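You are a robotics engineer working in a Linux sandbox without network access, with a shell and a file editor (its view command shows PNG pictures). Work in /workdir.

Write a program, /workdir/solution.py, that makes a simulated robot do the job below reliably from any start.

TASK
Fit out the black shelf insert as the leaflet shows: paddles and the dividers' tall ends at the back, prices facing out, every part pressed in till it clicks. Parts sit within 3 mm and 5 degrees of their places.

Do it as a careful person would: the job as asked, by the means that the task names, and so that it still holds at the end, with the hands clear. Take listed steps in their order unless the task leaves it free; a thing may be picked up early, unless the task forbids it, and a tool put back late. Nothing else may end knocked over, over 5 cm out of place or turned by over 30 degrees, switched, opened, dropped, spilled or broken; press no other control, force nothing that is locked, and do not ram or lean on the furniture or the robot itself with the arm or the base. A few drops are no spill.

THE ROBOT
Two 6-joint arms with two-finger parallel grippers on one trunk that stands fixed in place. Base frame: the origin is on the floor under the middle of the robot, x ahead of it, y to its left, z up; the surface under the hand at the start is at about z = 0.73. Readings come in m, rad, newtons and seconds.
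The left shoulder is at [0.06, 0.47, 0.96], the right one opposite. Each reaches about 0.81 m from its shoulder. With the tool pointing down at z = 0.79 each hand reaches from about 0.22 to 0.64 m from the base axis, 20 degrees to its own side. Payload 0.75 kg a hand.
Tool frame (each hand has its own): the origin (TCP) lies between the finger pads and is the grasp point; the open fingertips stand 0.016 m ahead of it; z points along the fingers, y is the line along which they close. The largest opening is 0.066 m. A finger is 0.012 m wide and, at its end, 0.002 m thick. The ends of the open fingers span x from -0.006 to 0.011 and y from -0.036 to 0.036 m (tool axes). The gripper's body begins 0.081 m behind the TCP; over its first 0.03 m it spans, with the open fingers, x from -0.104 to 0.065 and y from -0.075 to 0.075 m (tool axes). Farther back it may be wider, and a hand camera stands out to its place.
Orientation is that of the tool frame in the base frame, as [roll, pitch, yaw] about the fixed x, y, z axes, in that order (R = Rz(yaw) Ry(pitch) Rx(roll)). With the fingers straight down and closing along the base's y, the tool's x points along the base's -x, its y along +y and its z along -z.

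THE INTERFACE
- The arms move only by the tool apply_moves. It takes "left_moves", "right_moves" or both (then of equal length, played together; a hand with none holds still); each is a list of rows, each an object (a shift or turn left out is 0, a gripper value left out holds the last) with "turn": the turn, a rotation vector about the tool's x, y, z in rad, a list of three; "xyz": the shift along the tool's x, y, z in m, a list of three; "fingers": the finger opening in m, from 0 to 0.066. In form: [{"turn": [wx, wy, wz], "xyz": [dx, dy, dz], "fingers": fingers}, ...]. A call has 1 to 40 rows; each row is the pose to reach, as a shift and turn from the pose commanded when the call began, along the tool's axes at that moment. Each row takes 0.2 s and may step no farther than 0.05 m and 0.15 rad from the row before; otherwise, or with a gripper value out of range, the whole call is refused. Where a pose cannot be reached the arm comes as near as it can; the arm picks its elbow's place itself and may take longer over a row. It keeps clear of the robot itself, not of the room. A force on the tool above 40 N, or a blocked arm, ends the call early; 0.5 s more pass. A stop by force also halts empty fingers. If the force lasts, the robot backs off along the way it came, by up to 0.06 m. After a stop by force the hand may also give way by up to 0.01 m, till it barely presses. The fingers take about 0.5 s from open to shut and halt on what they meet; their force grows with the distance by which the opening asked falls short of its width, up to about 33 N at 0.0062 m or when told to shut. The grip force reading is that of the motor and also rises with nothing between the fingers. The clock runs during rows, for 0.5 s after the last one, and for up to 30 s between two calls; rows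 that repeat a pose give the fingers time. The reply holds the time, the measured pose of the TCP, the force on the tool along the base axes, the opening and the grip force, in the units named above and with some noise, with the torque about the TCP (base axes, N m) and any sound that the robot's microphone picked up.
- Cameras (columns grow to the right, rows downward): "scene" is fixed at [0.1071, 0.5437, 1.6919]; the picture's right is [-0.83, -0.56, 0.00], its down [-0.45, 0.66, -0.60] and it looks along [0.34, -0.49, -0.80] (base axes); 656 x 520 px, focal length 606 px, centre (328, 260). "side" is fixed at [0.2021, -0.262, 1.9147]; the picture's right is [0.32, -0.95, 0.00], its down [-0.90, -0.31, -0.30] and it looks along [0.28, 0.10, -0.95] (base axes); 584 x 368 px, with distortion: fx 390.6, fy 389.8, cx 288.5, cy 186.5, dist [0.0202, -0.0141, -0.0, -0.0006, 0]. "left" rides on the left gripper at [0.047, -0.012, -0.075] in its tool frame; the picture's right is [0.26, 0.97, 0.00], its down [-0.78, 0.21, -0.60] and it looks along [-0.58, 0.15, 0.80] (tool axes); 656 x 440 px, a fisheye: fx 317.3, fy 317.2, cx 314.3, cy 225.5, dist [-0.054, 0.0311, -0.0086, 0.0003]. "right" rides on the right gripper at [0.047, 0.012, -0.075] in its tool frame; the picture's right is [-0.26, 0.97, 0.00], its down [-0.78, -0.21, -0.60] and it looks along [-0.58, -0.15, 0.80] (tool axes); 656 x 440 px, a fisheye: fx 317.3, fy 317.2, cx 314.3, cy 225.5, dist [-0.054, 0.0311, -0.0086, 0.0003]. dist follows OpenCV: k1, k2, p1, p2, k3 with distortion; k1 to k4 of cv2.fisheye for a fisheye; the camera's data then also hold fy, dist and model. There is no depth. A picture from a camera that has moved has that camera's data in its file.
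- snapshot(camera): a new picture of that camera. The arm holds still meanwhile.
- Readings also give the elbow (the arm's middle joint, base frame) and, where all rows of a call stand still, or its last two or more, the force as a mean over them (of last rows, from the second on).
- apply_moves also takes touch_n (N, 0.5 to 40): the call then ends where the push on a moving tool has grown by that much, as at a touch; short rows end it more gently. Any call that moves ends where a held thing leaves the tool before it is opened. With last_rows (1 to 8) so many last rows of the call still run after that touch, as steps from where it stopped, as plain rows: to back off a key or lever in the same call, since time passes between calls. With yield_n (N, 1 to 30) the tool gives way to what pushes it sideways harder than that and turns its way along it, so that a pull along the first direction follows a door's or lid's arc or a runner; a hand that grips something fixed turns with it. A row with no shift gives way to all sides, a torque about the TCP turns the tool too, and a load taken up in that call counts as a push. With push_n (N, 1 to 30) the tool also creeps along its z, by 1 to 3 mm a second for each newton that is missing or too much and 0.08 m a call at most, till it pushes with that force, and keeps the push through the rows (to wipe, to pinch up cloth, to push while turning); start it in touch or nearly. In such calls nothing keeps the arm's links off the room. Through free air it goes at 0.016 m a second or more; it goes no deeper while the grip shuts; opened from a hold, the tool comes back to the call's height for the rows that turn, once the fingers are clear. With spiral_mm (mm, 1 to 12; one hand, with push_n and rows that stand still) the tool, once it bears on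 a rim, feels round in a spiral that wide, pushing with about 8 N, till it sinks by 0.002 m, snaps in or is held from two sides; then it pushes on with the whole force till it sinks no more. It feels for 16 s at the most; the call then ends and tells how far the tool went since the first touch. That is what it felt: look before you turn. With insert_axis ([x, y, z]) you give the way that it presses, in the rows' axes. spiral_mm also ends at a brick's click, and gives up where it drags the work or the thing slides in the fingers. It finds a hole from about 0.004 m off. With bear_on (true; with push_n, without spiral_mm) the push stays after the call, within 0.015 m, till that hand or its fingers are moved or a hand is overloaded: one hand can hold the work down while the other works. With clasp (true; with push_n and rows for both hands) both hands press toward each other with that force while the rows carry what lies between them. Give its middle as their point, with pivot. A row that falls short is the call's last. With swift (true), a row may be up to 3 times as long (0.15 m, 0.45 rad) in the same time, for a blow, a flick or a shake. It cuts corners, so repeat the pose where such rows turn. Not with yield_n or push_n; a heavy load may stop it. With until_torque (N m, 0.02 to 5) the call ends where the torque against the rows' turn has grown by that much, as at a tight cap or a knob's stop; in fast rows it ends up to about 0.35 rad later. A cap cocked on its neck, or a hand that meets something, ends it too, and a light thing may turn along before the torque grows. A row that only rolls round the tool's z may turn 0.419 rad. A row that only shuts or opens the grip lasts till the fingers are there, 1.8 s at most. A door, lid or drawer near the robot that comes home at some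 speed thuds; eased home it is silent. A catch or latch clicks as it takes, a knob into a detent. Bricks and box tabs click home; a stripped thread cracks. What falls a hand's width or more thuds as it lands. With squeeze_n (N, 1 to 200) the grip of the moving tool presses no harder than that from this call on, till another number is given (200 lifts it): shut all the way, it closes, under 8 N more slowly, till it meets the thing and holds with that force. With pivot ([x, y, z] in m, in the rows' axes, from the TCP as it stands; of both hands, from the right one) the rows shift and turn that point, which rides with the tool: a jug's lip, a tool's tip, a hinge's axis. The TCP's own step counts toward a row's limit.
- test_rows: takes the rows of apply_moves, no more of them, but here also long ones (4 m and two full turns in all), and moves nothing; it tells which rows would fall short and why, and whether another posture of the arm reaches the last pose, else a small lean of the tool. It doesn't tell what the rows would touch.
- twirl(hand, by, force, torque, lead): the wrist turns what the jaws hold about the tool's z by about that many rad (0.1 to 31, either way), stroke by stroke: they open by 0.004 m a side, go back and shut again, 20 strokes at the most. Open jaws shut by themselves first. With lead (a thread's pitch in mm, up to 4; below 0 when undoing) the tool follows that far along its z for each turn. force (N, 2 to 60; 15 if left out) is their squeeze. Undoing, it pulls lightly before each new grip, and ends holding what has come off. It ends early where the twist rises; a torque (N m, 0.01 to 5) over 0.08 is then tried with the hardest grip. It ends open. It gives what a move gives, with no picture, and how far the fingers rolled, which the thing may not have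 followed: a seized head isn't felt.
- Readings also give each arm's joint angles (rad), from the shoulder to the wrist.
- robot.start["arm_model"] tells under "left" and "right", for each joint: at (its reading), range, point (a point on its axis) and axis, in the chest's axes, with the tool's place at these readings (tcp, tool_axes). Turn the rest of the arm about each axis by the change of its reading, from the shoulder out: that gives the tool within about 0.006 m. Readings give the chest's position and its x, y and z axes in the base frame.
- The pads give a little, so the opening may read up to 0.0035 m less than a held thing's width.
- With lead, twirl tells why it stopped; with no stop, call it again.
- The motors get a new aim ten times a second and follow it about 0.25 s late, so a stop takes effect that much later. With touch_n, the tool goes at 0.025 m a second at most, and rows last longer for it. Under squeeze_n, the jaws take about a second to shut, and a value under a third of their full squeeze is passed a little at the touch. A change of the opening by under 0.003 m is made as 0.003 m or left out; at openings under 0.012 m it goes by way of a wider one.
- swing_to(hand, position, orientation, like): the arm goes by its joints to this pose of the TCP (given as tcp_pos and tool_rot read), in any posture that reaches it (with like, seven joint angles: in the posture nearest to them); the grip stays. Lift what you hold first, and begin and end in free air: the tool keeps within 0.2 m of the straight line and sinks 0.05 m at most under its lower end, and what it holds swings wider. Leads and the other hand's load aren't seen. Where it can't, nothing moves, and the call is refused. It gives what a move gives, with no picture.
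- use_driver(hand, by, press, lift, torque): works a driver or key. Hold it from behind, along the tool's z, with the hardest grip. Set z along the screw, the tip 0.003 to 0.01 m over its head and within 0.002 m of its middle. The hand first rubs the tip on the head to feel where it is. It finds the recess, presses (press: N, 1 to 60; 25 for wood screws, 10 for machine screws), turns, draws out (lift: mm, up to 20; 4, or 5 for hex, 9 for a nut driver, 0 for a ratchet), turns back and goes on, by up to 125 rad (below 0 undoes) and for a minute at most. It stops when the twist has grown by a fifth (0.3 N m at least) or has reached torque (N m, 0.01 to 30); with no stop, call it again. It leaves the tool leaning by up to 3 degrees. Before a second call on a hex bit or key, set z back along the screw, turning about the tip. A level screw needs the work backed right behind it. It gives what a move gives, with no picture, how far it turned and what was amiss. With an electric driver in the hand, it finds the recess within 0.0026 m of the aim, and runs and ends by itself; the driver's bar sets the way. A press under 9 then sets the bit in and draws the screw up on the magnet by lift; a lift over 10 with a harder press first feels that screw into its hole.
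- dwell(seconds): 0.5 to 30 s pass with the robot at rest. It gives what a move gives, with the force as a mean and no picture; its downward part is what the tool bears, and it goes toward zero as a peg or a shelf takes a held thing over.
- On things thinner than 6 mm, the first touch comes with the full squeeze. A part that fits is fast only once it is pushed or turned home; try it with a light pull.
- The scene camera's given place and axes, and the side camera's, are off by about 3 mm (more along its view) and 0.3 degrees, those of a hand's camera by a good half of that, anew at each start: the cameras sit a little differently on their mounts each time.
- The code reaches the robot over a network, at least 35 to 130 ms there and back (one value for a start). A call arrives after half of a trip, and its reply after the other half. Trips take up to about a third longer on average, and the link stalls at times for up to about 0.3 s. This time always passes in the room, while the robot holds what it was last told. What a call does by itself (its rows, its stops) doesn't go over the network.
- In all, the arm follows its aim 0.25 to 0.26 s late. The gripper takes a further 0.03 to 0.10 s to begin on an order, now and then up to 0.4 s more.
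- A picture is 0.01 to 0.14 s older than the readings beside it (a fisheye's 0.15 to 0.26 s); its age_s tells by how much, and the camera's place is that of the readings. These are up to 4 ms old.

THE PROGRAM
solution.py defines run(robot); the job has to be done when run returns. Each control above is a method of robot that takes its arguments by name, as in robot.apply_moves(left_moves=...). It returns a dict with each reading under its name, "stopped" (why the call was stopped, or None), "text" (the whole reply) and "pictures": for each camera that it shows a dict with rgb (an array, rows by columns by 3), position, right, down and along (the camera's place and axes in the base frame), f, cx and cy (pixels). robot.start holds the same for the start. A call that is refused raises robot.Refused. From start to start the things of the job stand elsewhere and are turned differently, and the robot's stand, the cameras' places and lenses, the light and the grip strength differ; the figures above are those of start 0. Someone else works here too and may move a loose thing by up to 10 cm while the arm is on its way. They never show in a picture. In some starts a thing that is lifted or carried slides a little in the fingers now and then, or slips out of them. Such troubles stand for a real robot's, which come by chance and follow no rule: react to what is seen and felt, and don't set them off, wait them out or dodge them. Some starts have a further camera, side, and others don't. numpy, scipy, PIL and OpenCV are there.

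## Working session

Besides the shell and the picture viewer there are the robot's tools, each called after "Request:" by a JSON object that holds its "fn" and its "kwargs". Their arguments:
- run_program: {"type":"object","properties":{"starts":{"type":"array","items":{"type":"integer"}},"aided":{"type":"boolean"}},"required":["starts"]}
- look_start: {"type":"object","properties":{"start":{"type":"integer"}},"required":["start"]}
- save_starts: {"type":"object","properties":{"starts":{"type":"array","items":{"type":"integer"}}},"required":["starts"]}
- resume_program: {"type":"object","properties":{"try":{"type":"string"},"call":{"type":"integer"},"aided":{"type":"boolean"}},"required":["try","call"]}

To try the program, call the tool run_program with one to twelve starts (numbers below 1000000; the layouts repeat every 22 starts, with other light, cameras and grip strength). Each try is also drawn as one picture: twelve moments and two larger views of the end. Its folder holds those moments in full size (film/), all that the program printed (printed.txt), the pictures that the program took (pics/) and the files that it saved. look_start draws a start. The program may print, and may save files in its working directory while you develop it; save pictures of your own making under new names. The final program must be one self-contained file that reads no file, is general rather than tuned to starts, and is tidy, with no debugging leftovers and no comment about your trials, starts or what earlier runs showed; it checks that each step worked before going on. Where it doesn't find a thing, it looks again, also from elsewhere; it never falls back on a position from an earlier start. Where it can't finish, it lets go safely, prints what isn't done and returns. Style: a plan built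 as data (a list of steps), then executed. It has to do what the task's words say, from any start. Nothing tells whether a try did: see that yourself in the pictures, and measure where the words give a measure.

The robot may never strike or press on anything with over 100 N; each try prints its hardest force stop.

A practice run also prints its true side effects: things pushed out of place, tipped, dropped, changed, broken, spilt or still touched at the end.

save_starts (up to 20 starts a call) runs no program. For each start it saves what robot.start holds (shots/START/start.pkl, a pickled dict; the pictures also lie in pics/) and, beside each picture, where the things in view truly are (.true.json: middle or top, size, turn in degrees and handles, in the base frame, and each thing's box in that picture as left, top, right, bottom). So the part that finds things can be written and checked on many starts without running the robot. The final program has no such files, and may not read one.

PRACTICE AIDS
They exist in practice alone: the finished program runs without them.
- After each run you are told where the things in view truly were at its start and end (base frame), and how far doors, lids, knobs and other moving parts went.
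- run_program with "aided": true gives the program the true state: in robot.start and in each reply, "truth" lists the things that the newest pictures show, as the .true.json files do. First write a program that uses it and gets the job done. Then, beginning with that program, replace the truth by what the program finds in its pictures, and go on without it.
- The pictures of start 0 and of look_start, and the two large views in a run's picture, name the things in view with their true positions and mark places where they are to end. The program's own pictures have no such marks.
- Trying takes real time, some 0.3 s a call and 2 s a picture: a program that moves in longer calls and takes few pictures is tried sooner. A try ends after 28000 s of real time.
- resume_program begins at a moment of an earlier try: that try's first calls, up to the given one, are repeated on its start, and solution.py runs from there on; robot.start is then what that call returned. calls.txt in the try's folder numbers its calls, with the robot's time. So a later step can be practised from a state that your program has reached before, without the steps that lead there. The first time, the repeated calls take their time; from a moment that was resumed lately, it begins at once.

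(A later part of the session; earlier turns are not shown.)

```bash
cd /workdir; cat > dev/u.py <<'E'
import pickle,json,numpy as np,cv2,glob,os
def start(s): return pickle.load(open(f'/workdir/shots/{s}/start.pkl','rb'))
def truth(s):
    seen={}
    for c in ['scene','side','left','right']:
        try: t=json.load(open(f'/workdir/shots/{s}/pics/000_{c}.true.json'))
        except: continue
        for th in t['things']:
            seen[(th['name'],tuple(th['centre']))]=th
    return [seen[k] for k in sorted(seen)]
def save(name,rgb,scale=1):
    if scale!=1: rgb=cv2.resize(rgb,None,fx=scale,fy=scale,interpolation=cv2.INTER_CUBIC)
    cv2.imwrite(f'/workdir/view/{name}.png',rgb[...,::-1] if rgb.ndim==3 else rgb)
def grid(ims,n):
    h=max(i.shape[0] for i in ims); w=max(i.shape[1] for i in ims)
    rows=(len(ims)+n-1)//n
    out=np.zeros((rows*h,n*w,3),np.uint8)
    for k,i in enumerate(ims):
        if i.ndim==2: i=np.dstack([i]*3)
        out[k//n*h:k//n*h+i.shape[0],k%n*w:k%n*w+i.shape[1]]=i
    return out
E
mkdir -p view; cd dev; python3 -c "
from u import *
d=start(0); save('a',d['pictures']['scene']['rgb'][30:500,30:500],2.5)
for s in range(13,26):
    print(s,[(t['name'].split()[-1][:4],t['centre'][:2],t['yaw'],t['tilt']) for t in truth(s) if 'tag' not in t['name'] or 'rack' in t['name']])
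"
```

```text
13 [('stop', [0.338, -0.142], -23.0, 99), ('stop', [0.406, 0.003], 131.0, 99), ('stop', [0.521, -0.388], -19.0, 99), ('trac', [0.355, -0.442], 88.0, 91), ('trac', [0.629, -0.23], 89.0, 91), ('trac', [0.633, -0.405], -167.0, 91), ('divi', [0.537, 0.343], -94.0, 0), ('divi', [0.555, 0.18], -81.0, 0), ('divi', [0.562, 0.472], 48.0, 98), ('divi', [0.681, 0.247], -77.0, 98), ('rack', [0.412, 0.189], -86.0, 0)]
14 [('stop', [0.445, -0.234], 167.0, 99), ('stop', [0.488, -0.544], -13.0, 99), ('stop', [0.646, -0.44], 149.0, 99), ('trac', [0.439, -0.366], 147.0, 91), ('trac', [0.576, -0.222], -90.0, 0), ('trac', [0.612, -0.327], -85.0, 0), ('divi', [0.59, 0.25], -90.0, 0), ('divi', [0.596, 0.433], 8.0, 98), ('divi', [0.607, 0.17], -110.0, 0), ('divi', [0.627, 0.298], 88.0, 98), ('rack', [0.459, 0.335], -91.0, 0)]
15 [('stop', [0.416, -0.34], -166.0, 99), ('stop', [0.469, -0.501], -49.0, 99), ('stop', [0.657, -0.5], 105.0, 99), ('trac', [0.568, -0.231], -93.0, 0), ('trac', [0.651, -0.306], -85.0, 0), ('trac', [0.698, -0.4], -98.0, 0), ('divi', [0.57, 0.255], -99.0, 0), ('divi', [0.59, 0.305], -90.0, 0), ('divi', [0.609, 0.182], 105.0, 0), ('divi', [0.681, 0.426], 109.0, 98), ('rack', [0.402, 0.208], -89.0, 0)]
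16 [('stop', [0.479, -0.377], 91.0, 99), ('stop', [0.549, -0.201], 11.0, 91), ('stop', [0.631, -0.53], -79.0, 99), ('trac', [0.378, -0.121], 46.0, 91), ('trac', [0.605, -0.25], -90.0, 0), ('trac', [0.67, -0.309], 86.0, 91), ('divi', [0.579, 0.238], -87.0, 0), ('divi', [0.613, 0.388], -64.0, 98), ('divi', [0.625, 0.149], -108.0, 91), ('divi', [0.668, 0.299], -89.0, 0), ('rack', [0.445, 0.294], -95.0, 0)]
17 [('stop', [0.423, -0.072], 128.0, 99), ('stop', [0.435, -0.382], -121.0, 99), ('stop', [0.554, -0.241], -93.0, 99), ('trac', [0.37, -0.238], 134.0, 91), ('trac', [0.633, -0.433], -51.0, 91), ('trac', [0.692, -0.239], -44.0, 91), ('divi', [0.491, 0.467], 2.0, 98), ('divi', [0.551, 0.311], -89.0, 0), ('divi', [0.568, 0.163], 93.0, 98), ('divi', [0.62, 0.239], 75.0, 98), ('rack', [0.389, 0.173], -114.0, 0)]
18 [('stop', [0.438, -0.071], 83.0, 0), ('stop', [0.485, -0.344], 28.0, 99), ('stop', [0.579, -0.49], -81.0, 99), ('trac', [0.388, -0.194], 39.0, 91), ('trac', [0.554, -0.227], -112.0, 91), ('trac', [0.719, -0.34], -103.0, 91), ('divi', [0.565, 0.248], -90.0, 0), ('divi', [0.567, 0.315], 96.0, 98), ('divi', [0.613, 0.196], -81.0, 0), ('divi', [0.615, 0.449], 151.0, 98), ('rack', [0.398, 0.178], -103.0, 0)]
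19 [('stop', [0.396, -0.366], -33.0, 99), ('stop', [0.549, -0.5], 170.0, 99), ('stop', [0.715, -0.297], 140.0, 99), ('trac', [0.347, -0.129], 77.0, 91), ('trac', [0.56, -0.269], -91.0, 0), ('trac', [0.7, -0.441], 140.0, 91), ('divi', [0.544, 0.312], -92.0, 0), ('divi', [0.577, 0.45], 45.0, 98), ('divi', [0.622, 0.151], -89.0, 0), ('divi', [0.624, 0.239], -95.0, 98), ('rack', [0.4, 0.303], -94.0, 0)]
20 [('stop', [0.408, -0.389], 22.0, 99), ('stop', [0.628, -0.197], -157.0, 93), ('stop', [0.713, -0.489], 136.0, 99), ('trac', [0.363, -0.516], -130.0, 91), ('trac', [0.42, -0.246], -150.0, 91), ('trac', [0.521, -0.434], -23.0, 91), ('divi', [0.585, 0.157], -88.0, 0), ('divi', [0.604, 0.215], -103.0, 0), ('divi', [0.632, 0.313], -69.0, 0), ('divi', [0.651, 0.471], -51.0, 98), ('rack', [0.41, 0.256], -97.0, 0)]
21 [('stop', [0.324, -0.461], 54.0, 99), ('stop', [0.452, -0.175], -64.0, 99), ('stop', [0.559, -0.345], -116.0, 99), ('trac', [0.519, -0.464], 124.0, 91), ('trac', [0.588, -0.243], -85.0, 0), ('trac', [0.691, -0.477], -114.0, 91), ('divi', [0.573, 0.436], -4.0, 98), ('divi', [0.593, 0.266], -89.0, 0), ('divi', [0.604, 0.177], 127.0, 98), ('divi', [0.736, 0.374], 146.0, 98), ('rack', [0.44, 0.315], -94.0, 0)]
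22 [('stop', [0.432, -0.34], 42.0, 99), ('stop', [0.468, -0.514], -18.0, 99), ('stop', [0.522, -0.353], -82.0, 99), ('trac', [0.441, -0.196], -155.0, 91), ('trac', [0.665, -0.298], -83.0, 91), ('trac', [0.77, -0.495], -61.0, 91), ('divi', [0.587, 0.255], -92.0, 0), ('divi', [0.59, 0.195], -90.0, 0), ('divi', [0.598, 0.299], -89.0, 0), ('divi', [0.638, 0.382], 74.0, 98), ('rack', [0.43, 0.3], -107.0, 0)]
23 [('stop', [0.423, 0.039], 90.0, 99), ('stop', [0.43, -0.291], -66.0, 99), ('stop', [0.637, -0.423], 55.0, 99), ('trac', [0.377, -0.449], 169.0, 91), ('trac', [0.539, -0.216], -88.0, 0), ('trac', [0.562, -0.338], -88.0, 91), ('divi', [0.553, 0.307], -99.0, 0), ('divi', [0.59, 0.25], -90.0, 0), ('divi', [0.612, 0.441], -151.0, 98), ('divi', [0.64, 0.167], -119.0, 94), ('rack', [0.435, 0.268], -92.0, 0)]
24 [('stop', [0.418, -0.293], 172.0, 99), ('stop', [0.512, -0.368], 17.0, 99), ('stop', [0.668, -0.18], 161.0, 93), ('trac', [0.514, -0.507], 58.0, 91), ('trac', [0.609, -0.269], -106.0, 0), ('trac', [0.759, -0.437], 96.0, 91), ('divi', [0.583, 0.323], -96.0, 0), ('divi', [0.619, 0.157], -91.0, 0), ('divi', [0.628, 0.266], -92.0, 0), ('divi', [0.661, 0.425], -62.0, 98), ('rack', [0.428, 0.32], -83.0, 0)]
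25 [('stop', [0.404, -0.169], -32.0, 99), ('stop', [0.41, -0.346], 138.0, 99), ('stop', [0.451, -0.461], 69.0, 99), ('trac', [0.551, -0.305], -83.0, 91), ('trac', [0.572, -0.222], -86.0, 0), ('trac', [0.727, -0.332], 73.0, 91), ('divi', [0.584, 0.249], -86.0, 0), ('divi', [0.608, 0.196], -92.0, 0), ('divi', [0.621, 0.461], 15.0, 98), ('divi', [0.628, 0.328], -88.0, 0), ('rack', [0.428, 0.316], -101.0, 0)]
```

View /workdir/view/a.png

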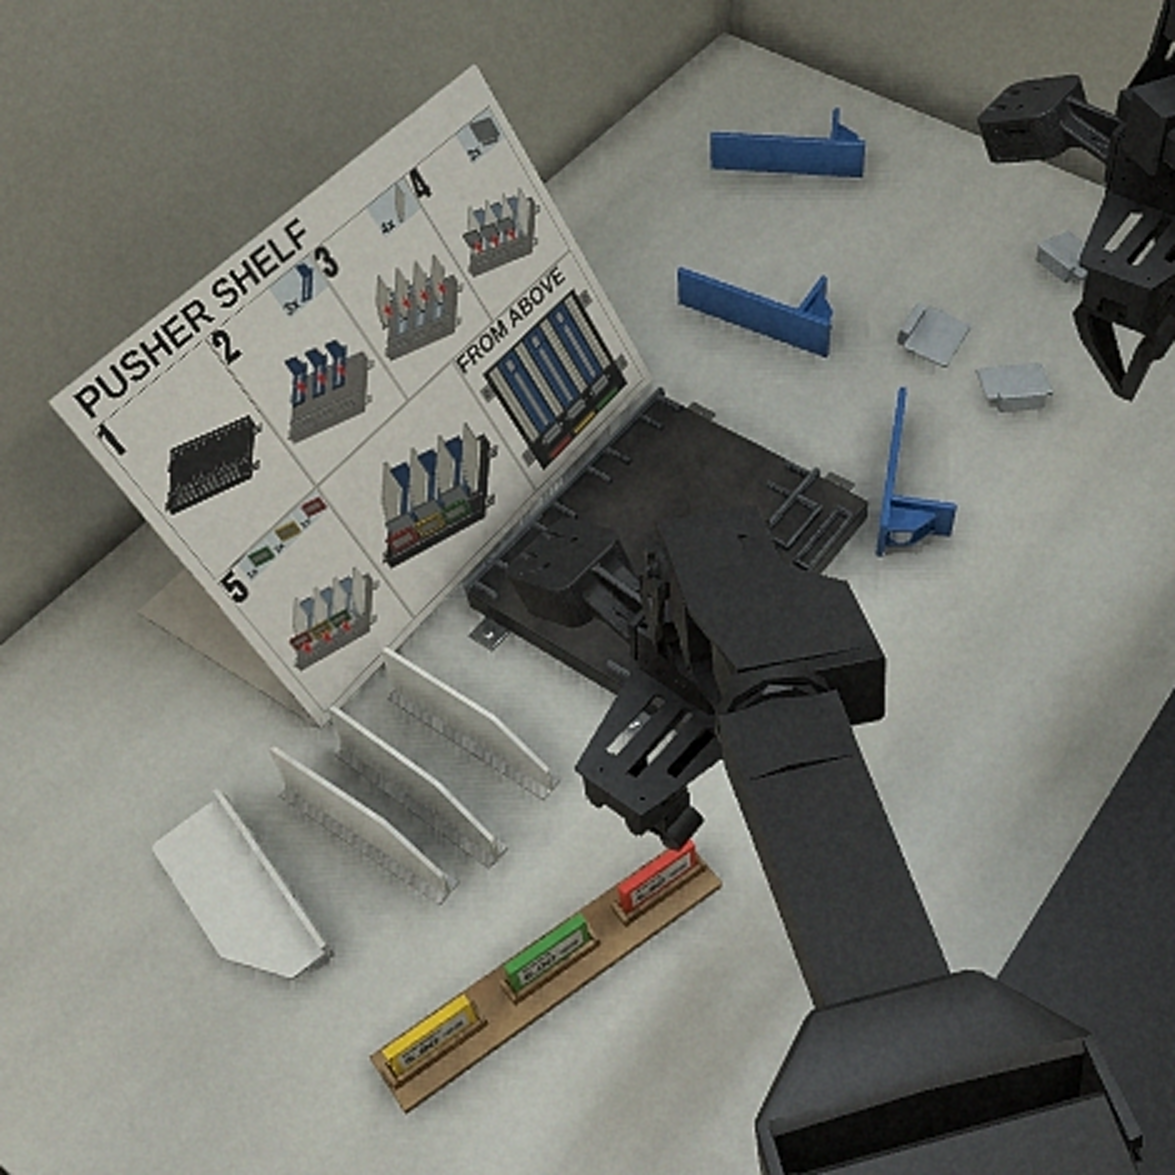

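```bash
cd /workdir; cat > dev/base.py <<'E'
import numpy as np, cv2, pickle, time
from scipy.spatial.transform import Rotation as Rot
np.set_printoptions(precision=4, suppress=True, linewidth=200)
def T(R=None,p=None):
    M=np.eye(4)
    if R is not None: M[:3,:3]=R
    if p is not None: M[:3,3]=p
    return M
def rv(v): return Rot.from_rotvec(v).as_matrix()
def Rz(a): return rv([0,0,a])
def Ry(a): return rv([0,a,0])
def Rx(a): return rv([a,0,0])
DOWN=np.diag([-1.,1,-1])
D=np.radians
class Bot:
    def __init__(s,robot):
        s.r=robot; s.last=robot.start; s.cmd={h:s.pose(h) for h in('left','right')}; s.log=[]
    def pose(s,h):
        return T(Rot.from_euler('xyz',s.last[h+'_tool_rot']).as_matrix(),s.last[h+'_tcp_pos'])
    def rows(s,h,G,step=0.04,turn=0.13,fingers=None):
        C=s.cmd[h]; d=np.linalg.inv(C)@G; w=Rot.from_matrix(d[:3,:3]).as_rotvec()
        n=max(1,int(np.ceil(max(np.linalg.norm(d[:3,3])/step,np.linalg.norm(w)/turn))))
        rows=[dict(xyz=list(d[:3,3]*(i+1)/n),turn=list(w*(i+1)/n)) for i in range(n)]
        if fingers is not None:
            for r in rows: r['fingers']=fingers
        return rows
    def go(s,h,G,step=0.04,turn=0.13,fingers=None,hold=0,**kw):
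        rows=s.rows(h,G,step,turn,fingers); rows+= [rows[-1]]*hold
        s.last=s.r.apply_moves(**{h+'_moves':rows},**kw); s.cmd[h]=G
        return s.last
    def snap(s,c,tag=''):
        r=s.r.snapshot(camera=c); s.log.append((tag,c,r)); return r
    def dump(s,name='log.pkl'): pickle.dump(s.log,open(name,'wb'))
E
cat > dev/e1.py <<'E'
def run(robot):
    b=Bot(robot)
    print(dir(robot))
    r=b.go('right',T(DOWN,[0.3,-0.42,1.0]))
    print(r['text']); print(r.keys(), r['pictures'].keys())
    r=b.go('left',T(DOWN,[0.3,0.42,1.0]))
    r=b.snap('scene');b.snap('side'); print(r['text'],r.keys())
    for p in ([0.5,0.05,0.95],[0.55,0.0,0.86],[0.55,0.07,0.82],[0.5,0.07,0.82],[0.62,0.03,0.86]):
        r=b.go('left',T(DOWN,p)); print(p,r['left_tcp_pos'],r['left_tool_rot'],r['left_ft_force'],r['stopped']); b.snap('left')
    r=b.go('left',T(Ry(D(-25))@DOWN,[0.62,0.03,0.90]));b.snap('left')
    r=b.go('left',T(DOWN,[0.55,0.27,0.90]));b.snap('left')
    r=b.go('left',T(DOWN,[0.40,0.30,0.84]));b.snap('left')
    r=b.go('left',T(DOWN,[0.60,0.38,0.84]));b.snap('left')
    for p in ([0.44,-0.2,0.84],[0.45,-0.35,0.80],[0.65,-0.3,0.84]):
        r=b.go('right',T(DOWN,p)); print(p,r['right_tcp_pos'],r['right_tool_rot'],r['right_ft_force'],r['stopped']); b.snap('right')
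    b.dump()
E
cat dev/base.py dev/e1.py > solution.py
```

```text
(no output)
```

Request:
{"fn": "run_program", "kwargs": {"starts": [0], "aided": true}}

```text
start 0: the program ran to its end; ended at 27 s after 28 calls; force stops 0; side effects: none; picture: runs/004_start0/film.png
truly, at the start (base frame, m): pusher track middle [0.441, -0.196, 0.75], turned -155.0 degrees; pusher track middle [0.665, -0.298, 0.75], turned -83.0 degrees; pusher track middle [0.77, -0.495, 0.75], turned -61.0 degrees; shelf divider middle [0.59, 0.195, 0.76], turned -90.0 degrees; shelf divider middle [0.587, 0.255, 0.76], turned -92.0 degrees; shelf divider middle [0.598, 0.298, 0.76], turned -89.0 degrees; shelf divider middle [0.638, 0.382, 0.736], turned 74.0 degrees; front stop middle [0.522, -0.353, 0.736], turned -83.0 degrees; front stop middle [0.468, -0.514, 0.736], turned -18.0 degrees; front stop middle [0.431, -0.34, 0.736], turned 42.0 degrees; red lane tag middle [0.404, 0.216, 0.757], turned -107.0 degrees; yellow lane tag middle [0.457, 0.384, 0.757], turned -107.0 degrees; green lane tag middle [0.43, 0.3, 0.757], turned -107.0 degrees; tag rack middle [0.43, 0.3, 0.739], turned -107.0 degrees
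truly, at the end (base frame, m): pusher track middle [0.441, -0.196, 0.75], turned -155.0 degrees; pusher track middle [0.665, -0.298, 0.75], turned -83.0 degrees; pusher track middle [0.77, -0.495, 0.75], turned -61.0 degrees; shelf divider middle [0.59, 0.195, 0.76], turned -90.0 degrees; shelf divider middle [0.587, 0.255, 0.76], turned -92.0 degrees; shelf divider middle [0.598, 0.298, 0.76], turned -89.0 degrees; shelf divider middle [0.638, 0.382, 0.736], turned 74.0 degrees; front stop middle [0.522, -0.353, 0.736], turned -83.0 degrees; front stop middle [0.468, -0.514, 0.736], turned -18.0 degrees; front stop middle [0.431, -0.34, 0.736], turned 42.0 degrees; red lane tag middle [0.404, 0.216, 0.757], turned -107.0 degrees; yellow lane tag middle [0.457, 0.384, 0.757], turned -107.0 degrees; green lane tag middle [0.43, 0.3, 0.757], turned -107.0 degrees; tag rack middle [0.43, 0.3, 0.739], turned -107.0 degrees; gold bottle cap middle [0.485, 0.77, 0.872], turned -102.0 degrees; gold-capped tea bottle middle [0.485, 0.77, 0.803], turned -102.0 degrees
['Refused', '__class__', '__copy__', '__deepcopy__', '__delattr__', '__dict__', '__dir__', '__doc__', '__eq__', '__firstlineno__', '__format__', '__ge__', '__getattr__', '__getattribute__', '__getstate__', '__gt__', '__hash__', '__init__', '__init_subclass__', '__le__', '__lt__', '__module__', '__ne__', '__new__', '__reduce__', '__reduce_ex__', '__repr__', '__setattr__', '__sizeof__', '__static_attributes__', '__str__', '__subclasshook__', '__weakref__', '_answer', '_n', 'start']
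clock: 2.4
left_tcp_pos: [0.3447, 0.2377, 0.9775]
left_tool_rot: [3.131, -0.009, 3.141]
left_ft_force: [3.8, -1.7, 2.1]
left_torque: [0.11, 0.16, 0.0]
left_finger_gap: 0.066
left_grasp_force: 0.0
left_joint angles: [0.686, 0.07, 0.0, 1.763, -0.002, 1.321, 0.686]
left_elbow: [0.1218, 0.4188, 1.2548]
right_tcp_pos: [0.3005, -0.4172, 0.9978]
right_tool_rot: [3.135, -0.017, 3.142]
right_ft_force: [10.1, 2.8, 4.2]
right_torque: [-0.13, 0.36, -0.01]
right_finger_gap: 0.066
right_grasp_force: 0.0
right_joint angles: [0.208, -0.339, 0.0, 2.128, 0.012, 1.367, 0.202]
right_elbow: [0.0181, -0.479, 1.2629]
right joints allow a turn about the tool's z of: [2.793, -3.142]
chest position: [0.0001, -0.0001, 0.9598]
chest axes: [[1.0, 0.0, 0.0], [0.0, 1.0, 0.0], [0.0, 0.0, 1.0]]
dict_keys(['stopped', 'text', 'clock', 'left_tcp_pos', 'left_tool_rot', 'left_ft_force', 'left_torque', 'left_finger_gap', 'left_grasp_force', 'left_joint angles', 'left_elbow', 'right_tcp_pos', 'right_tool_rot', 'right_ft_force', 'right_torque', 'right_finger_gap', 'right_grasp_force', 'right_joint angles', 'right_elbow', "right joints allow a turn about the tool's z of", 'chest position', 'chest axes', 'truth', 'pictures']) dict_keys([])
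taken dict_keys(['stopped', 'text', 'taken', 'truth', 'pictures'])
[0.5, 0.05, 0.95] [0.4863, 0.0845, 0.9622] [-3.127, 0.014, -3.141] [0.9, -0.7, 2.7] None
[0.55, 0.0, 0.86] [0.4879, 0.0831, 0.9495] [-3.136, 0.005, -3.14] [-4.2, 5.8, 0.8] None
[0.55, 0.07, 0.82] [0.4848, 0.152, 0.8928] [3.124, -0.026, -3.14] [20.1, -15.5, 0.0] None
[0.5, 0.07, 0.82] [0.4383, 0.155, 0.8955] [3.126, -0.021, -3.14] [16.3, -13.2, 0.0] None
[0.62, 0.03, 0.86] [0.5246, 0.1234, 0.9407] [-3.135, 0.005, -3.142] [1.7, -2.3, 3.9] None
[0.44, -0.2, 0.84] [0.4394, -0.1993, 0.8423] [3.129, -0.002, -3.14] [-11.6, -8.8, -0.1] None
[0.45, -0.35, 0.8] [0.4474, -0.3421, 0.787] [3.136, -0.031, -3.14] [13.5, 4.8, -6.5] None
[0.65, -0.3, 0.84] [0.6354, -0.2991, 0.8366] [3.124, -0.007, -3.135] [-10.9, -3.3, 1.8] None
```

```bash
cd /workdir; ls runs/004_start0 runs/004_start0/pics | head -80; cat runs/004_start0/calls.txt | cut -c1-250 | head -30
```

```text
runs/004_start0:
calls.txt
film
film.png
log.pkl
pics
printed.txt
solution.py

runs/004_start0/pics:
000_left.json
000_left.png
000_right.json
000_right.png
000_scene.json
000_scene.png
000_side.json
000_side.png
003_scene.json
003_scene.png
004_side.json
004_side.png
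006_left.json
006_left.png
008_left.json
008_left.png
011_left.json
011_left.png
013_left.json
013_left.png
015_left.json
015_left.png
017_left.json
017_left.png
020_left.json
020_left.png
022_left.json
022_left.png
024_left.json
024_left.png
027_right.json
027_right.png
029_right.json
029_right.png
031_right.json
031_right.png
1 2.4 s apply_moves
2 4.1 s apply_moves
3 4.2 s snapshot
4 4.4 s snapshot
5 7.7 s apply_moves
6 7.8 s snapshot
7 8.7 s apply_moves
8 8.8 s snapshot
9 10.2 s apply_moves
10 10.3 s snapshot
11 11.4 s apply_moves
12 11.6 s snapshot
13 13.2 s apply_moves
14 13.3 s snapshot
15 14.8 s apply_moves
16 14.9 s snapshot
17 17.0 s apply_moves
18 17.1 s snapshot
19 18.8 s apply_moves
20 18.9 s snapshot
21 20.8 s apply_moves
22 20.9 s snapshot
23 23.2 s apply_moves
24 23.3 s snapshot
25 24.8 s apply_moves
26 25.0 s snapshot
27 27.0 s apply_moves
28 27.2 s snapshot
```

View /workdir/runs/004_start0/film.png

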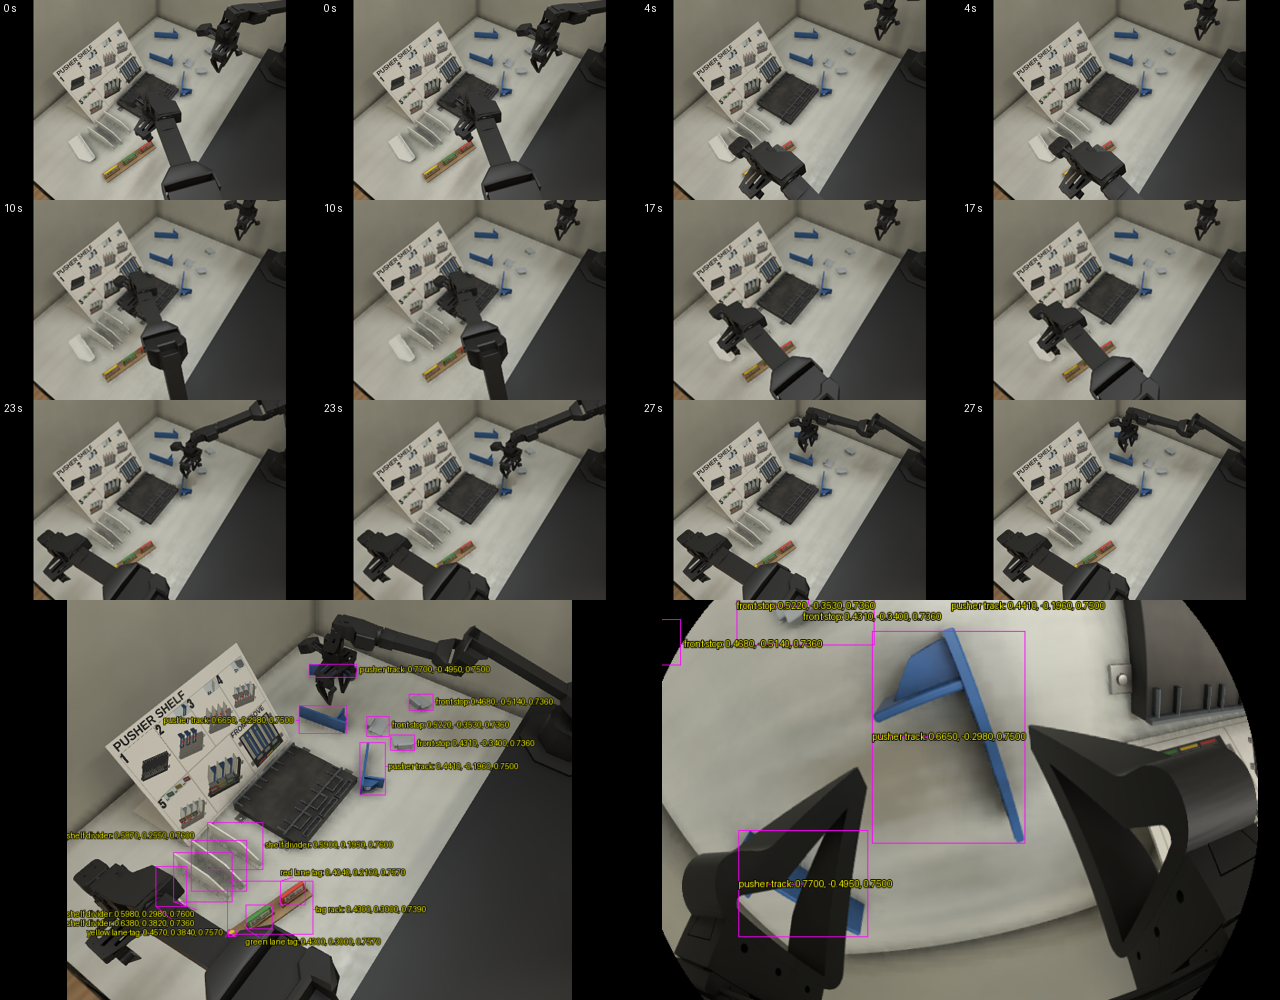

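```bash
cd /workdir/dev; python3 -c "
from u import *
L=pickle.load(open('../runs/004_start0/log.pkl','rb'))
ims=[r['pictures'][c]['rgb'][::-1,::-1] for t,c,r in L]
save('a',grid([ims[i] for i in (6,7,8,9,11,12)],2))
save('b',L[0][2]['pictures']['scene']['rgb'][170:340,200:400],6)
print(L[3][2]['text'])
"
```

```text
taken
```

View /workdir/view/a.png

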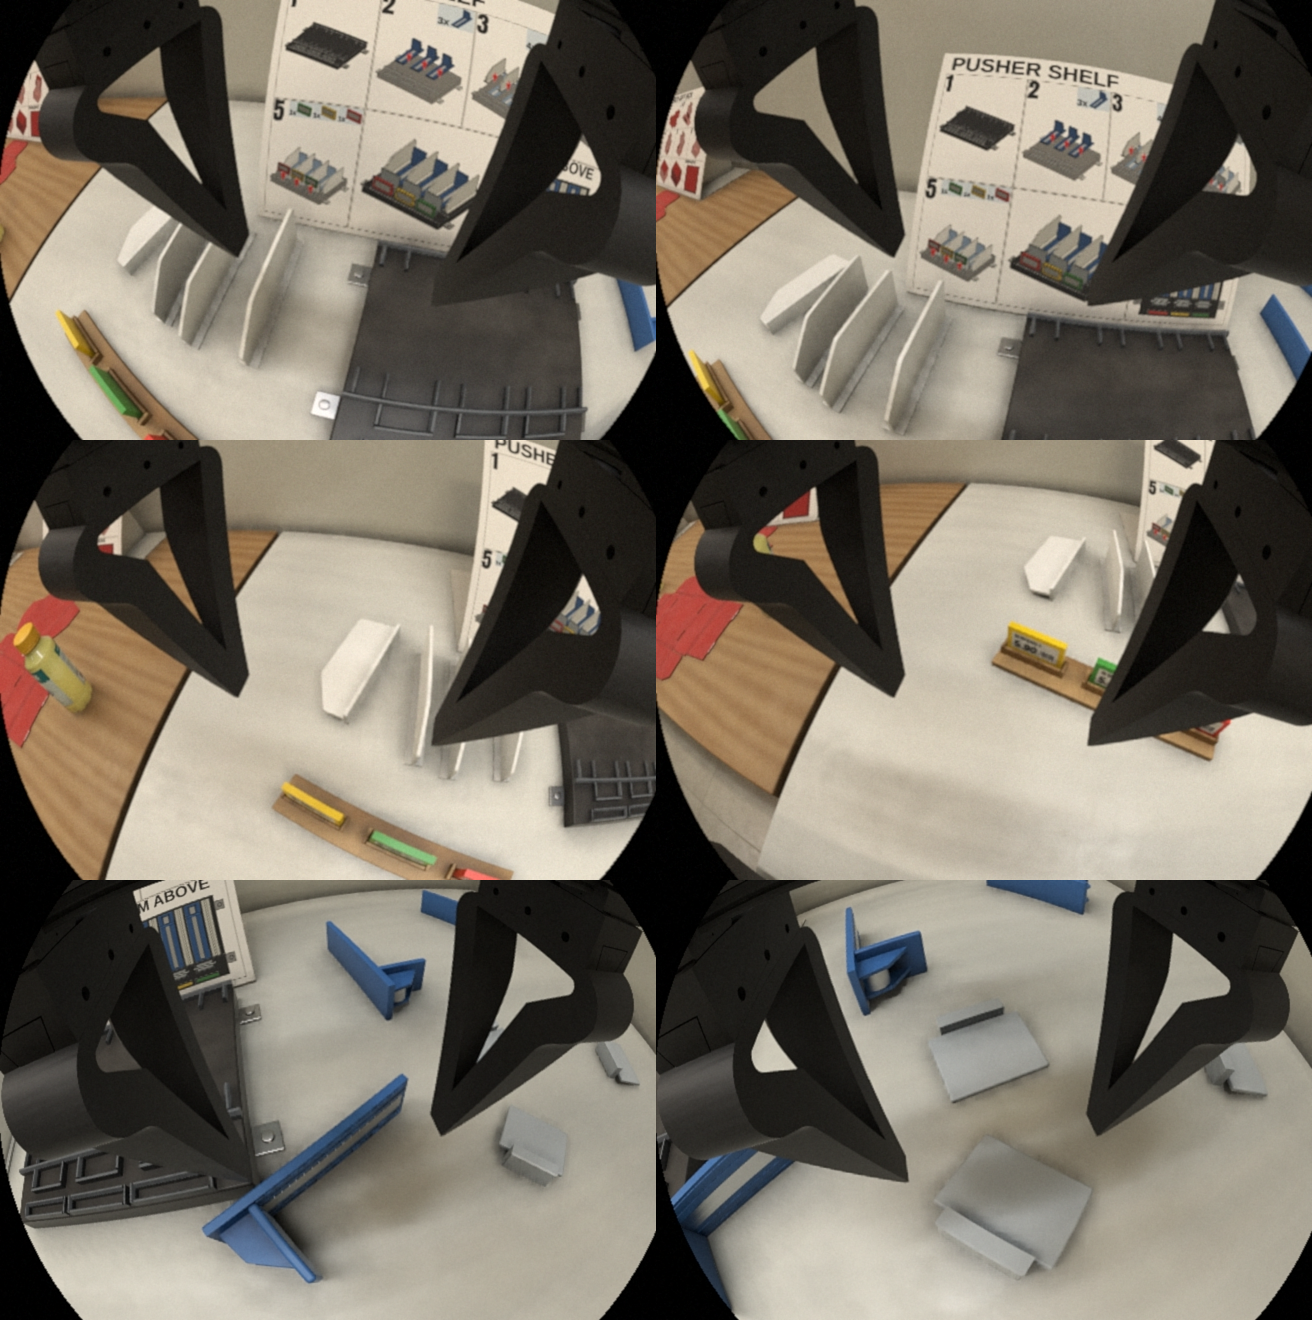

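```bash
cd /workdir/dev; cat >> base.py <<'E'
SH={'left':np.array([0.06,0.47,0.96]),'right':np.array([0.06,-0.47,0.96])}
SG={'left':np.array([-1,1,1,-1,1,-1.]),'right':np.ones(6)}
L1,L2,L3,OFF=0.30594,0.3,0.1997,0.1974
QLO=np.array([-3.054,-1.815,0.035,-3.054,-1.8326,-3.054]);QHI=np.array([3.054,1.2217,3.1067,3.054,2.199,3.054])
def fk(h,q):
    a=np.asarray(q)*SG[h]; R=Rz(a[0])
    w=SH[h]+R@np.array([L1*np.sin(a[1]+OFF)+L2*np.sin(a[1]+a[2]),0,L1*np.cos(a[1]+OFF)+L2*np.cos(a[1]+a[2])])
    R=R@Ry(a[1]+a[2])@Rz(a[3])@Ry(a[4])@Rz(a[5])
    return T(R,w+L3*R[:,2])
def ik(h,G,margin=0.03):
    w=G[:3,3]-L3*G[:3,2]-SH[h]; d=np.linalg.norm(w)
    if d>L1+L2-1e-4: return []
    a1=np.arctan2(w[1],w[0]); e=np.arccos((d*d-L1*L1-L2*L2)/(2*L1*L2))
    up=np.arctan2(np.hypot(w[0],w[1]),w[2])-np.arctan2(L2*np.sin(e),L1+L2*np.cos(e))
    a2=up-OFF; a3=e+OFF
    M=(Rz(a1)@Ry(a2+a3)).T@G[:3,:3]; out=[]
    for sg in(1,-1):
        a5=sg*np.arccos(np.clip(M[2,2],-1,1)); a4=np.arctan2(sg*M[1,2],sg*M[0,2]); a6=np.arctan2(sg*M[2,1],-sg*M[2,0])
        q=np.array([a1,a2,a3,a4,a5,a6])*SG[h]
        if np.all(q>QLO+margin) and np.all(q<QHI-margin): out.append(q)
    return out
def joints(r,h): return np.delete(np.array(r[h+'_joint angles']),2)
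def camT(p): return T(np.array([p['right'],p['down'],p['along']]).T,p['position'])
def proj_c(p,X):
    X=np.asarray(X,float)
    if p.get('model')=='fisheye':
        r=np.hypot(X[...,0],X[...,1])+1e-12; th=np.arctan2(r,X[...,2]); k=p['dist']; t2=th*th
        s=th*(1+t2*(k[0]+t2*(k[1]+t2*(k[2]+t2*k[3]))))/r
        x,y=X[...,0]*s,X[...,1]*s
    else:
        x,y=X[...,0]/X[...,2],X[...,1]/X[...,2]
        if 'dist' in p:
            k=p['dist']; r2=x*x+y*y; s=1+r2*(k[0]+r2*(k[1]+r2*k[4]))
            x,y=x*s+2*k[2]*x*y+k[3]*(r2+2*x*x),y*s+k[2]*(r2+2*y*y)+2*k[3]*x*y
    return np.stack([x*p['f']+p['cx'],y*p.get('fy',p['f'])+p['cy']],-1)
def proj(p,X,C=None):
    C=camT(p) if C is None else C
    return proj_c(p,(np.asarray(X,float)-C[:3,3])@C[:3,:3])
def rays_c(p,uv):
    uv=np.asarray(uv,float); x=(uv[...,0]-p['cx'])/p['f']; y=(uv[...,1]-p['cy'])/p.get('fy',p['f'])
    if p.get('model')=='fisheye':
        rd=np.hypot(x,y)+1e-12; th=rd.copy(); k=p['dist']
        for _ in range(8):
            t2=th*th; th=rd/(1+t2*(k[0]+t2*(k[1]+t2*(k[2]+t2*k[3]))))
        return np.stack([x/rd*np.sin(th),y/rd*np.sin(th),np.cos(th)],-1)
    if 'dist' in p:
        k=p['dist']; x0,y0=x,y
        for _ in range(8):
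            r2=x*x+y*y; s=1+r2*(k[0]+r2*(k[1]+r2*k[4]))
            x,y=(x0-2*k[2]*x*y-k[3]*(r2+2*x*x))/s,(y0-k[2]*(r2+2*y*y)-2*k[3]*x*y)/s
    v=np.stack([x,y,np.ones_like(x)],-1); return v/np.linalg.norm(v,axis=-1,keepdims=True)
def ortho(p,x0,x1,y0,y1,z,res,C=None):
    xs=np.arange(x1,x0,-res); ys=np.arange(y1,y0,-res); X,Y=np.meshgrid(xs,ys,indexing='ij')
    uv=proj(p,np.stack([X,Y,np.full_like(X,z)],-1),C).astype(np.float32)
    return cv2.remap(p['rgb'],uv[...,0],uv[...,1],cv2.INTER_CUBIC)
E
python3 -c "
from u import *
from base import *
d=start(0)
for h in SH:
    q=joints(d,h); print(fk(h,q)[:3,3],d[h+'_tcp_pos'],ik(h,fk(h,q)),q)
ims=[]
for s in range(22):
    d=start(s); im=ortho(d['pictures']['side'],0.4,0.8,-0.2,0.2,0.745,0.002)
    for k in range(0,200,50): im[k,::4]=(255,0,0); im[::4,k]=(255,0,0)
    cv2.putText(im,str(s),(2,195),0,0.6,(255,255,0),2); ims.append(im)
save('a',grid(ims,6))
"
```

```text
[0.3445 0.2371 0.9776] [0.3447, 0.2374, 0.9778] [array([0.686, 0.07 , 1.763, 0.   , 1.323, 0.684])] [0.686 0.07  1.763 0.    1.323 0.684]
[ 0.2722 -0.0991  1.0701] [0.2724, -0.1002, 1.0702] [array([ 1.051,  0.246,  1.213, -0.   ,  1.693,  1.049])] [1.051 0.246 1.213 0.    1.693 1.049]
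```

View /workdir/view/a.png

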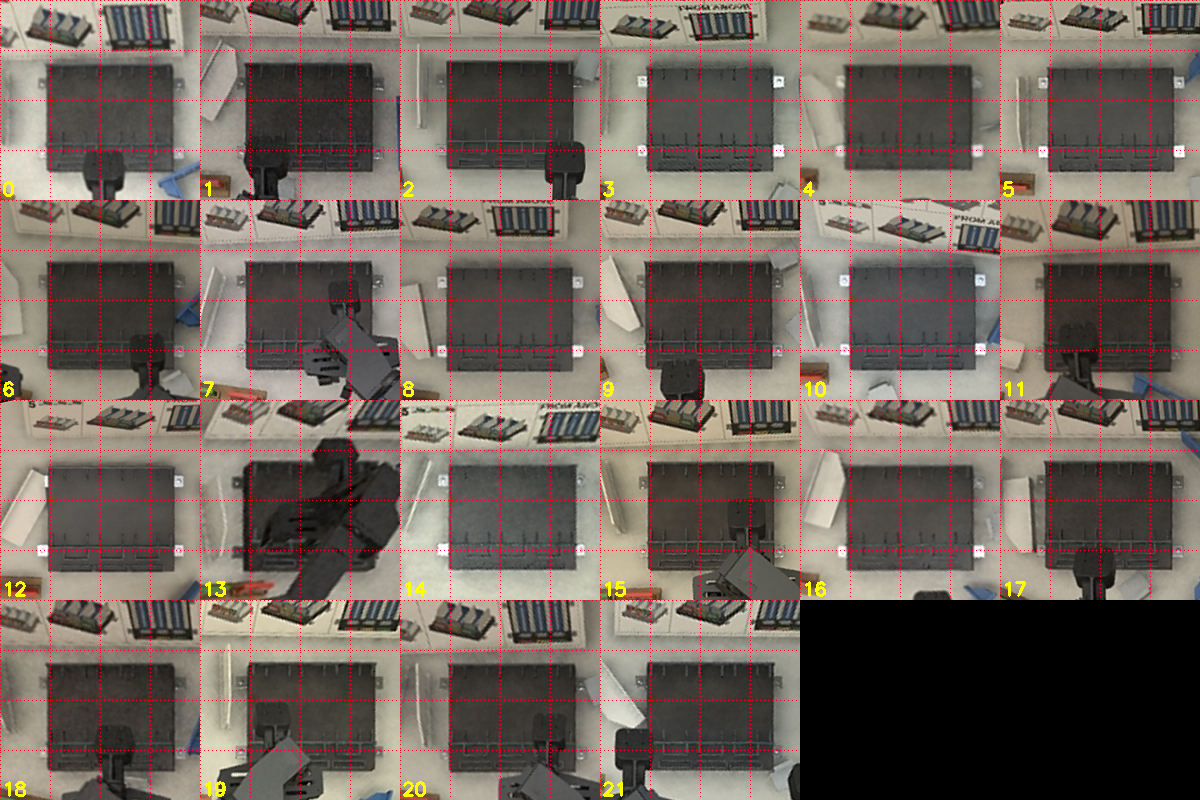

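```bash
cd /workdir/dev; cat >> base.py <<'E'
def hand_cam(h):
    s=1 if h=='left' else -1
    R=np.array([[0.26*s,0.97,0],[-0.78,0.21*s,-0.60],[-0.58,0.15*s,0.80]]).T
    u,_,v=np.linalg.svd(R); return T(u@v,[0.047,-0.012*s,-0.075])
def grip_pts(gap=0.066):
    P=[]
    for sy in(-1,1):
        for x in(-0.006,0.011): P.append([x,sy*(gap/2+0.003),0.016])
        for x in(-0.02,0.02): P.append([x,sy*(gap/2+0.042),-0.07])
        for x in(-0.03,0.03): P.append([x,sy*0.06,-0.081])
        for z in(-0.09,-0.13): P.append([-0.104,sy*0.025,z])
        P.append([0.065,sy*0.03,-0.081])
    return np.array(P)
def look_pose(h,target,dist,dirn,zmin=0.80,qref=None):
    a=np.asarray(dirn,float); a/=np.linalg.norm(a); best=None
    u=np.cross(a,[0.1,1,0.13]); u/=np.linalg.norm(u); v=np.cross(a,u); HC=np.linalg.inv(hand_cam(h))
    for r in np.arange(0,2*np.pi,0.1):
        C=T(np.array([u,v,a]).T@Rz(r),np.asarray(target)-dist*a)
        G=C@T(Rx(-0.3))@HC
        P=grip_pts()@G[:3,:3].T+G[:3,3]
        if P[:,2].min()<zmin: continue
        if np.any((P[:,0]>0.67+0.3*(P[:,2]-0.75))&(np.abs(P[:,1])<0.25)): continue
        for q in ik(h,G,0.15):
            if q[2]<0.4: continue
            c=abs(q[3])+0.5*abs(q[5])+(2 if abs(q[4])<0.3 else 0)
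            if best is None or c<best[0]: best=(c,G,q)
    return best
def q7(q): return [float(v) for v in np.insert(q,2,0)]
def swing(b,h,G,q=None):
    kw={} if q is None else dict(like=q7(q))
    b.last=b.r.swing_to(hand=h,position=[float(v) for v in G[:3,3]],orientation=[float(v) for v in Rot.from_matrix(G[:3,:3]).as_euler('xyz')],**kw); b.cmd[h]=G
    return b.last
E
cat > e2.py <<'E'
def views():
    V=[]
    for h,ty in(('right',-0.09),('right',-0.03),('left',0.05),('left',0.0)):
        s=1 if h=='left' else -1
        for tx,d in((0.49,0.13),(0.62,0.15),(0.56,0.24)):
            for dirn in([0,0,-1],[0.5,0,-1],[0,-0.6*s,-1],[0.8,-0.8*s,-1]):
                r=look_pose(h,[tx,ty,0.745],d,dirn,0.775)
                if r: V.append((h,f'ins {tx} {ty} {d} {dirn}',r[1],r[2]))
    return V
def run(robot):
    b=Bot(robot)
    home={h:T(DOWN,[0.3,0.42*(1 if h=='left' else -1),1.0]) for h in SH}
    for h in SH: b.go(h,home[h])
    b.snap('scene');b.snap('side')
    cur='right'
    for h,tag,G,q in views():
        if h!=cur: swing(b,cur,home[cur]); cur=h
        try:
            U=T(None,[-0.03,0.03*(1 if h=='left' else -1),0.06])@G
            if ik(h,U): swing(b,h,U,q)
            swing(b,h,G,q); robot.dwell(seconds=0.5); r=b.last; b.snap(h,tag)
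            if ik(h,U): swing(b,h,U,q)
        except robot.Refused as e: print(tag,'refused',e); continue
        if r['stopped']: print(tag,r['stopped'])
    print(r['text'])
    b.dump()
E
cat base.py e2.py > ../solution.py; cd ..; python3 -c "
from solution import *
for v in views(): print(v[0],v[1],v[2][:3,3],v[3])
" | cut -c1-150
```

```text
right ins 0.62 -0.09 0.15 [0.5, 0, -1] [ 0.603  -0.1064  0.8071] [0.5601 1.0544 0.7268 0.1161 1.0072 1.1252]
right ins 0.62 -0.09 0.15 [0, 0.6, -1] [ 0.6045 -0.1108  0.8061] [ 0.5459  1.0283  0.7885  0.1499  0.953  -2.1149]
right ins 0.62 -0.09 0.15 [0.8, 0.8, -1] [ 0.5937 -0.1115  0.8021] [ 0.5754  0.8992  1.0961  0.0869  0.6383 -0.6516]
right ins 0.56 -0.09 0.24 [0, 0, -1] [ 0.5621 -0.1105  0.8981] [0.523  1.0221 0.4785 0.3092 1.4971 1.7487]
right ins 0.56 -0.09 0.24 [0.5, 0, -1] [ 0.5087 -0.0823  0.8905] [ 0.7757  1.047   0.4285 -0.1888  1.6476  0.161 ]
right ins 0.56 -0.09 0.24 [0, 0.6, -1] [ 0.5631 -0.1513  0.8868] [ 0.4967  0.9959  0.5438  0.2042  1.5515 -1.1822]
right ins 0.56 -0.09 0.24 [0.8, 0.8, -1] [ 0.4844 -0.158   0.8613] [ 0.6379  0.4371  1.7442 -0.0249  0.4381 -0.5988]
right ins 0.62 -0.03 0.15 [0.8, 0.8, -1] [ 0.5937 -0.0515  0.8021] [ 0.6622  1.0584  0.7777  0.013   0.7934 -0.5151]
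right ins 0.56 -0.03 0.24 [0, 0, -1] [ 0.5523 -0.0492  0.8981] [0.6559 1.0541 0.4155 0.1708 1.3765 2.3572]
right ins 0.56 -0.03 0.24 [0.5, 0, -1] [ 0.5084 -0.0384  0.8904] [ 0.7676  0.9736  0.5746 -0.0042  1.3884  0.9086]
right ins 0.56 -0.03 0.24 [0, 0.6, -1] [ 0.5549 -0.0916  0.8866] [ 0.6133  1.0102  0.5186  0.1246  1.4274 -1.437 ]
right ins 0.56 -0.03 0.24 [0.8, 0.8, -1] [ 0.4876 -0.1006  0.8618] [ 0.705   0.548   1.5402  0.0408  0.5473 -0.4092]
left ins 0.49 0.05 0.13 [0.5, 0, -1] [0.4892 0.051  0.7928] [ 0.7982  1.032   0.7795 -0.079   1.2307  0.621 ]
left ins 0.62 0.05 0.15 [0.8, -0.8, -1] [0.5946 0.0722 0.8022] [ 0.6265  1.      0.8931  0.065   0.7426 -0.535 ]
left ins 0.56 0.05 0.24 [0, 0, -1] [0.5554 0.0701 0.8981] [0.6094 1.0073 0.5075 0.2285 1.3728 2.1446]
left ins 0.56 0.05 0.24 [0.5, 0, -1] [0.5098 0.0531 0.8911] [ 0.7635  1.04    0.4347 -0.0492  1.5386  0.6544]
left ins 0.56 0.05 0.24 [0, -0.6, -1] [0.5588 0.1111 0.8869] [ 0.5724  1.0556  0.4252  0.1587  1.5378 -1.2931]
left ins 0.56 0.05 0.24 [0.8, -0.8, -1] [0.4869 0.1199 0.8618] [ 0.6804  0.5101  1.6089  0.036   0.5145 -0.4713]
left ins 0.56 0.0 0.24 [0.5, 0, -1] [0.5062 0.0125 0.8893] [0.7943 0.9937 0.5509 0.0117 1.3177 1.1496]
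left ins 0.56 0.0 0.24 [0, -0.6, -1] [0.5512 0.0628 0.8859] [ 0.6639  1.0344  0.4807  0.0925  1.3747 -1.562 ]
left ins 0.56 0.0 0.24 [0.8, -0.8, -1] [0.4884 0.0713 0.8619] [ 0.7423  0.6086  1.4301  0.0371  0.5974 -0.3223]
```

```bash
cd /workdir/dev; cat > gen.py <<'E'
from u import *
from base import *
rng=np.random.default_rng(0)
d=start(0)
def gen(h,target,dmin,dmax,n,zmin,obst=()):
    p=d['pictures'][h]; HC=hand_cam(h); out=[]; target=np.array(target)
    for it in range(40000):
        a=rng.normal(size=3); a[2]=-abs(a[2])-0.15; a/=np.linalg.norm(a)
        dist=rng.uniform(dmin,dmax)
        uv=[rng.uniform(270,380),rng.uniform(90,200)]; ray=rays_c(p,uv)
        R0=Rot.align_vectors([a],[ray])[0].as_matrix(); R=rv(a*rng.uniform(-np.pi,np.pi))@R0
        G=T(R,target-dist*a)@np.linalg.inv(HC)
        P=grip_pts()@G[:3,:3].T+G[:3,3]
        if P[:,2].min()<zmin: continue
        if np.any((P[:,0]>0.665+0.3*(P[:,2]-0.75))&(np.abs(P[:,1])<0.25)): continue
        qs=[q for q in ik(h,G,0.15) if q[2]>0.4 and q[4]>0.3 and abs(q[3])<1.3]
        if qs: out.append((a,G,qs[0],dist))
    sel=[min(out,key=lambda o:o[0][2])]
    while len(sel)<n: sel.append(max(out,key=lambda o:min(np.linalg.norm(o[0]-s[0]) for s in sel)))
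    print(h,target,len(out),[np.round(s[0],2).tolist() for s in sel])
    return [(h,str(target),s[2].round(4).tolist()) for s in sel]
V=[]
V+=gen('right',[0.49,-0.09,0.745],0.10,0.15,5,0.785)
V+=gen('right',[0.645,-0.09,0.745],0.10,0.16,4,0.785)
V+=gen('right',[0.56,-0.02,0.745],0.20,0.26,4,0.785)
V+=gen('right',[0.42,-0.21,0.75],0.13,0.17,6,0.795)
V+=gen('right',[0.665,-0.30,0.75],0.13,0.17,4,0.795)
V+=gen('right',[0.431,-0.34,0.74],0.10,0.14,5,0.79)
V+=gen('right',[0.522,-0.353,0.74],0.10,0.14,4,0.79)
V+=gen('left',[0.49,0.05,0.745],0.10,0.15,4,0.80)
V+=gen('left',[0.645,0.05,0.745],0.10,0.18,3,0.80)
V+=gen('left',[0.638,0.382,0.74],0.14,0.18,6,0.805)
V+=gen('left',[0.59,0.195,0.76],0.14,0.18,4,0.81)
V+=gen('left',[0.43,0.3,0.76],0.11,0.15,6,0.80)
V+=gen('left',[0.72,-0.02,0.82],0.20,0.28,2,0.81)
open('views.py','w').write('V='+repr(V)+'\n')
E
python3 gen.py | cut -c1-200
cat > e2.py <<'E'
def run(robot):
    b=Bot(robot)
    home={h:T(DOWN,[0.3,0.42*(1 if h=='left' else -1),1.0]) for h in SH}
    for h in SH: b.go(h,home[h])
    b.snap('scene');b.snap('side')
    cur='right'
    for h,tag,q in V:
        G=fk(h,q)
        if h!=cur: swing(b,cur,home[cur]); cur=h
        try:
            q2=np.array(q); q2[1]-=0.25; U=fk(h,q2)
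            swing(b,h,U,q2)
            swing(b,h,G,q); r=robot.dwell(seconds=0.5); s=b.snap(h,tag); s['read']=r
            if b.last['stopped']: print(tag,b.last['stopped'])
            swing(b,h,U,q2)
        except robot.Refused as e: print(tag,'refused',e); continue
    print(b.last['text'])
    b.dump()
E
cat base.py views.py e2.py > ../solution.py
```

```text
right [ 0.49  -0.09   0.745] 120 [[-0.03, 0.04, -1.0], [0.6, -0.38, -0.7], [-0.2, 0.65, -0.73], [0.47, 0.42, -0.77], [0.14, -0.45, -0.88]]
right [ 0.645 -0.09   0.745] 29 [[0.11, -0.01, -0.99], [0.5, 0.63, -0.6], [0.77, -0.06, -0.64], [0.21, 0.51, -0.83]]
right [ 0.56  -0.02   0.745] 3960 [[-0.02, -0.0, -1.0], [0.96, -0.15, -0.25], [0.15, 0.95, -0.29], [0.6, 0.42, -0.69]]
right [ 0.42 -0.21  0.75] 1737 [[0.01, -0.01, -1.0], [-0.67, 0.56, -0.49], [-0.1, -0.8, -0.6], [0.16, 0.77, -0.61], [0.68, -0.42, -0.6], [-0.68, -0.15, -0.71]]
right [ 0.665 -0.3    0.75 ] 506 [[0.01, 0.01, -1.0], [0.53, -0.63, -0.57], [0.57, 0.52, -0.64], [-0.02, 0.61, -0.79]]Traceback (most recent call last):
  File "/workdir/dev/gen.py", line 28, in <module>
    V+=gen('right',[0.431,-0.34,0.74],0.10,0.14,5,0.79)
       ~~~^^^^^^^^^^^^^^^^^^^^^^^^^^^^^^^^^^^^^^^^^^^^^
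  File "/workdir/dev/gen.py", line 18, in gen
    sel=[min(out,key=lambda o:o[0][2])]
         ~~~^^^^^^^^^^^^^^^^^^^^^^^^^^
ValueError: min() iterable argument is empty
cat: views.py: No such file or directory
```

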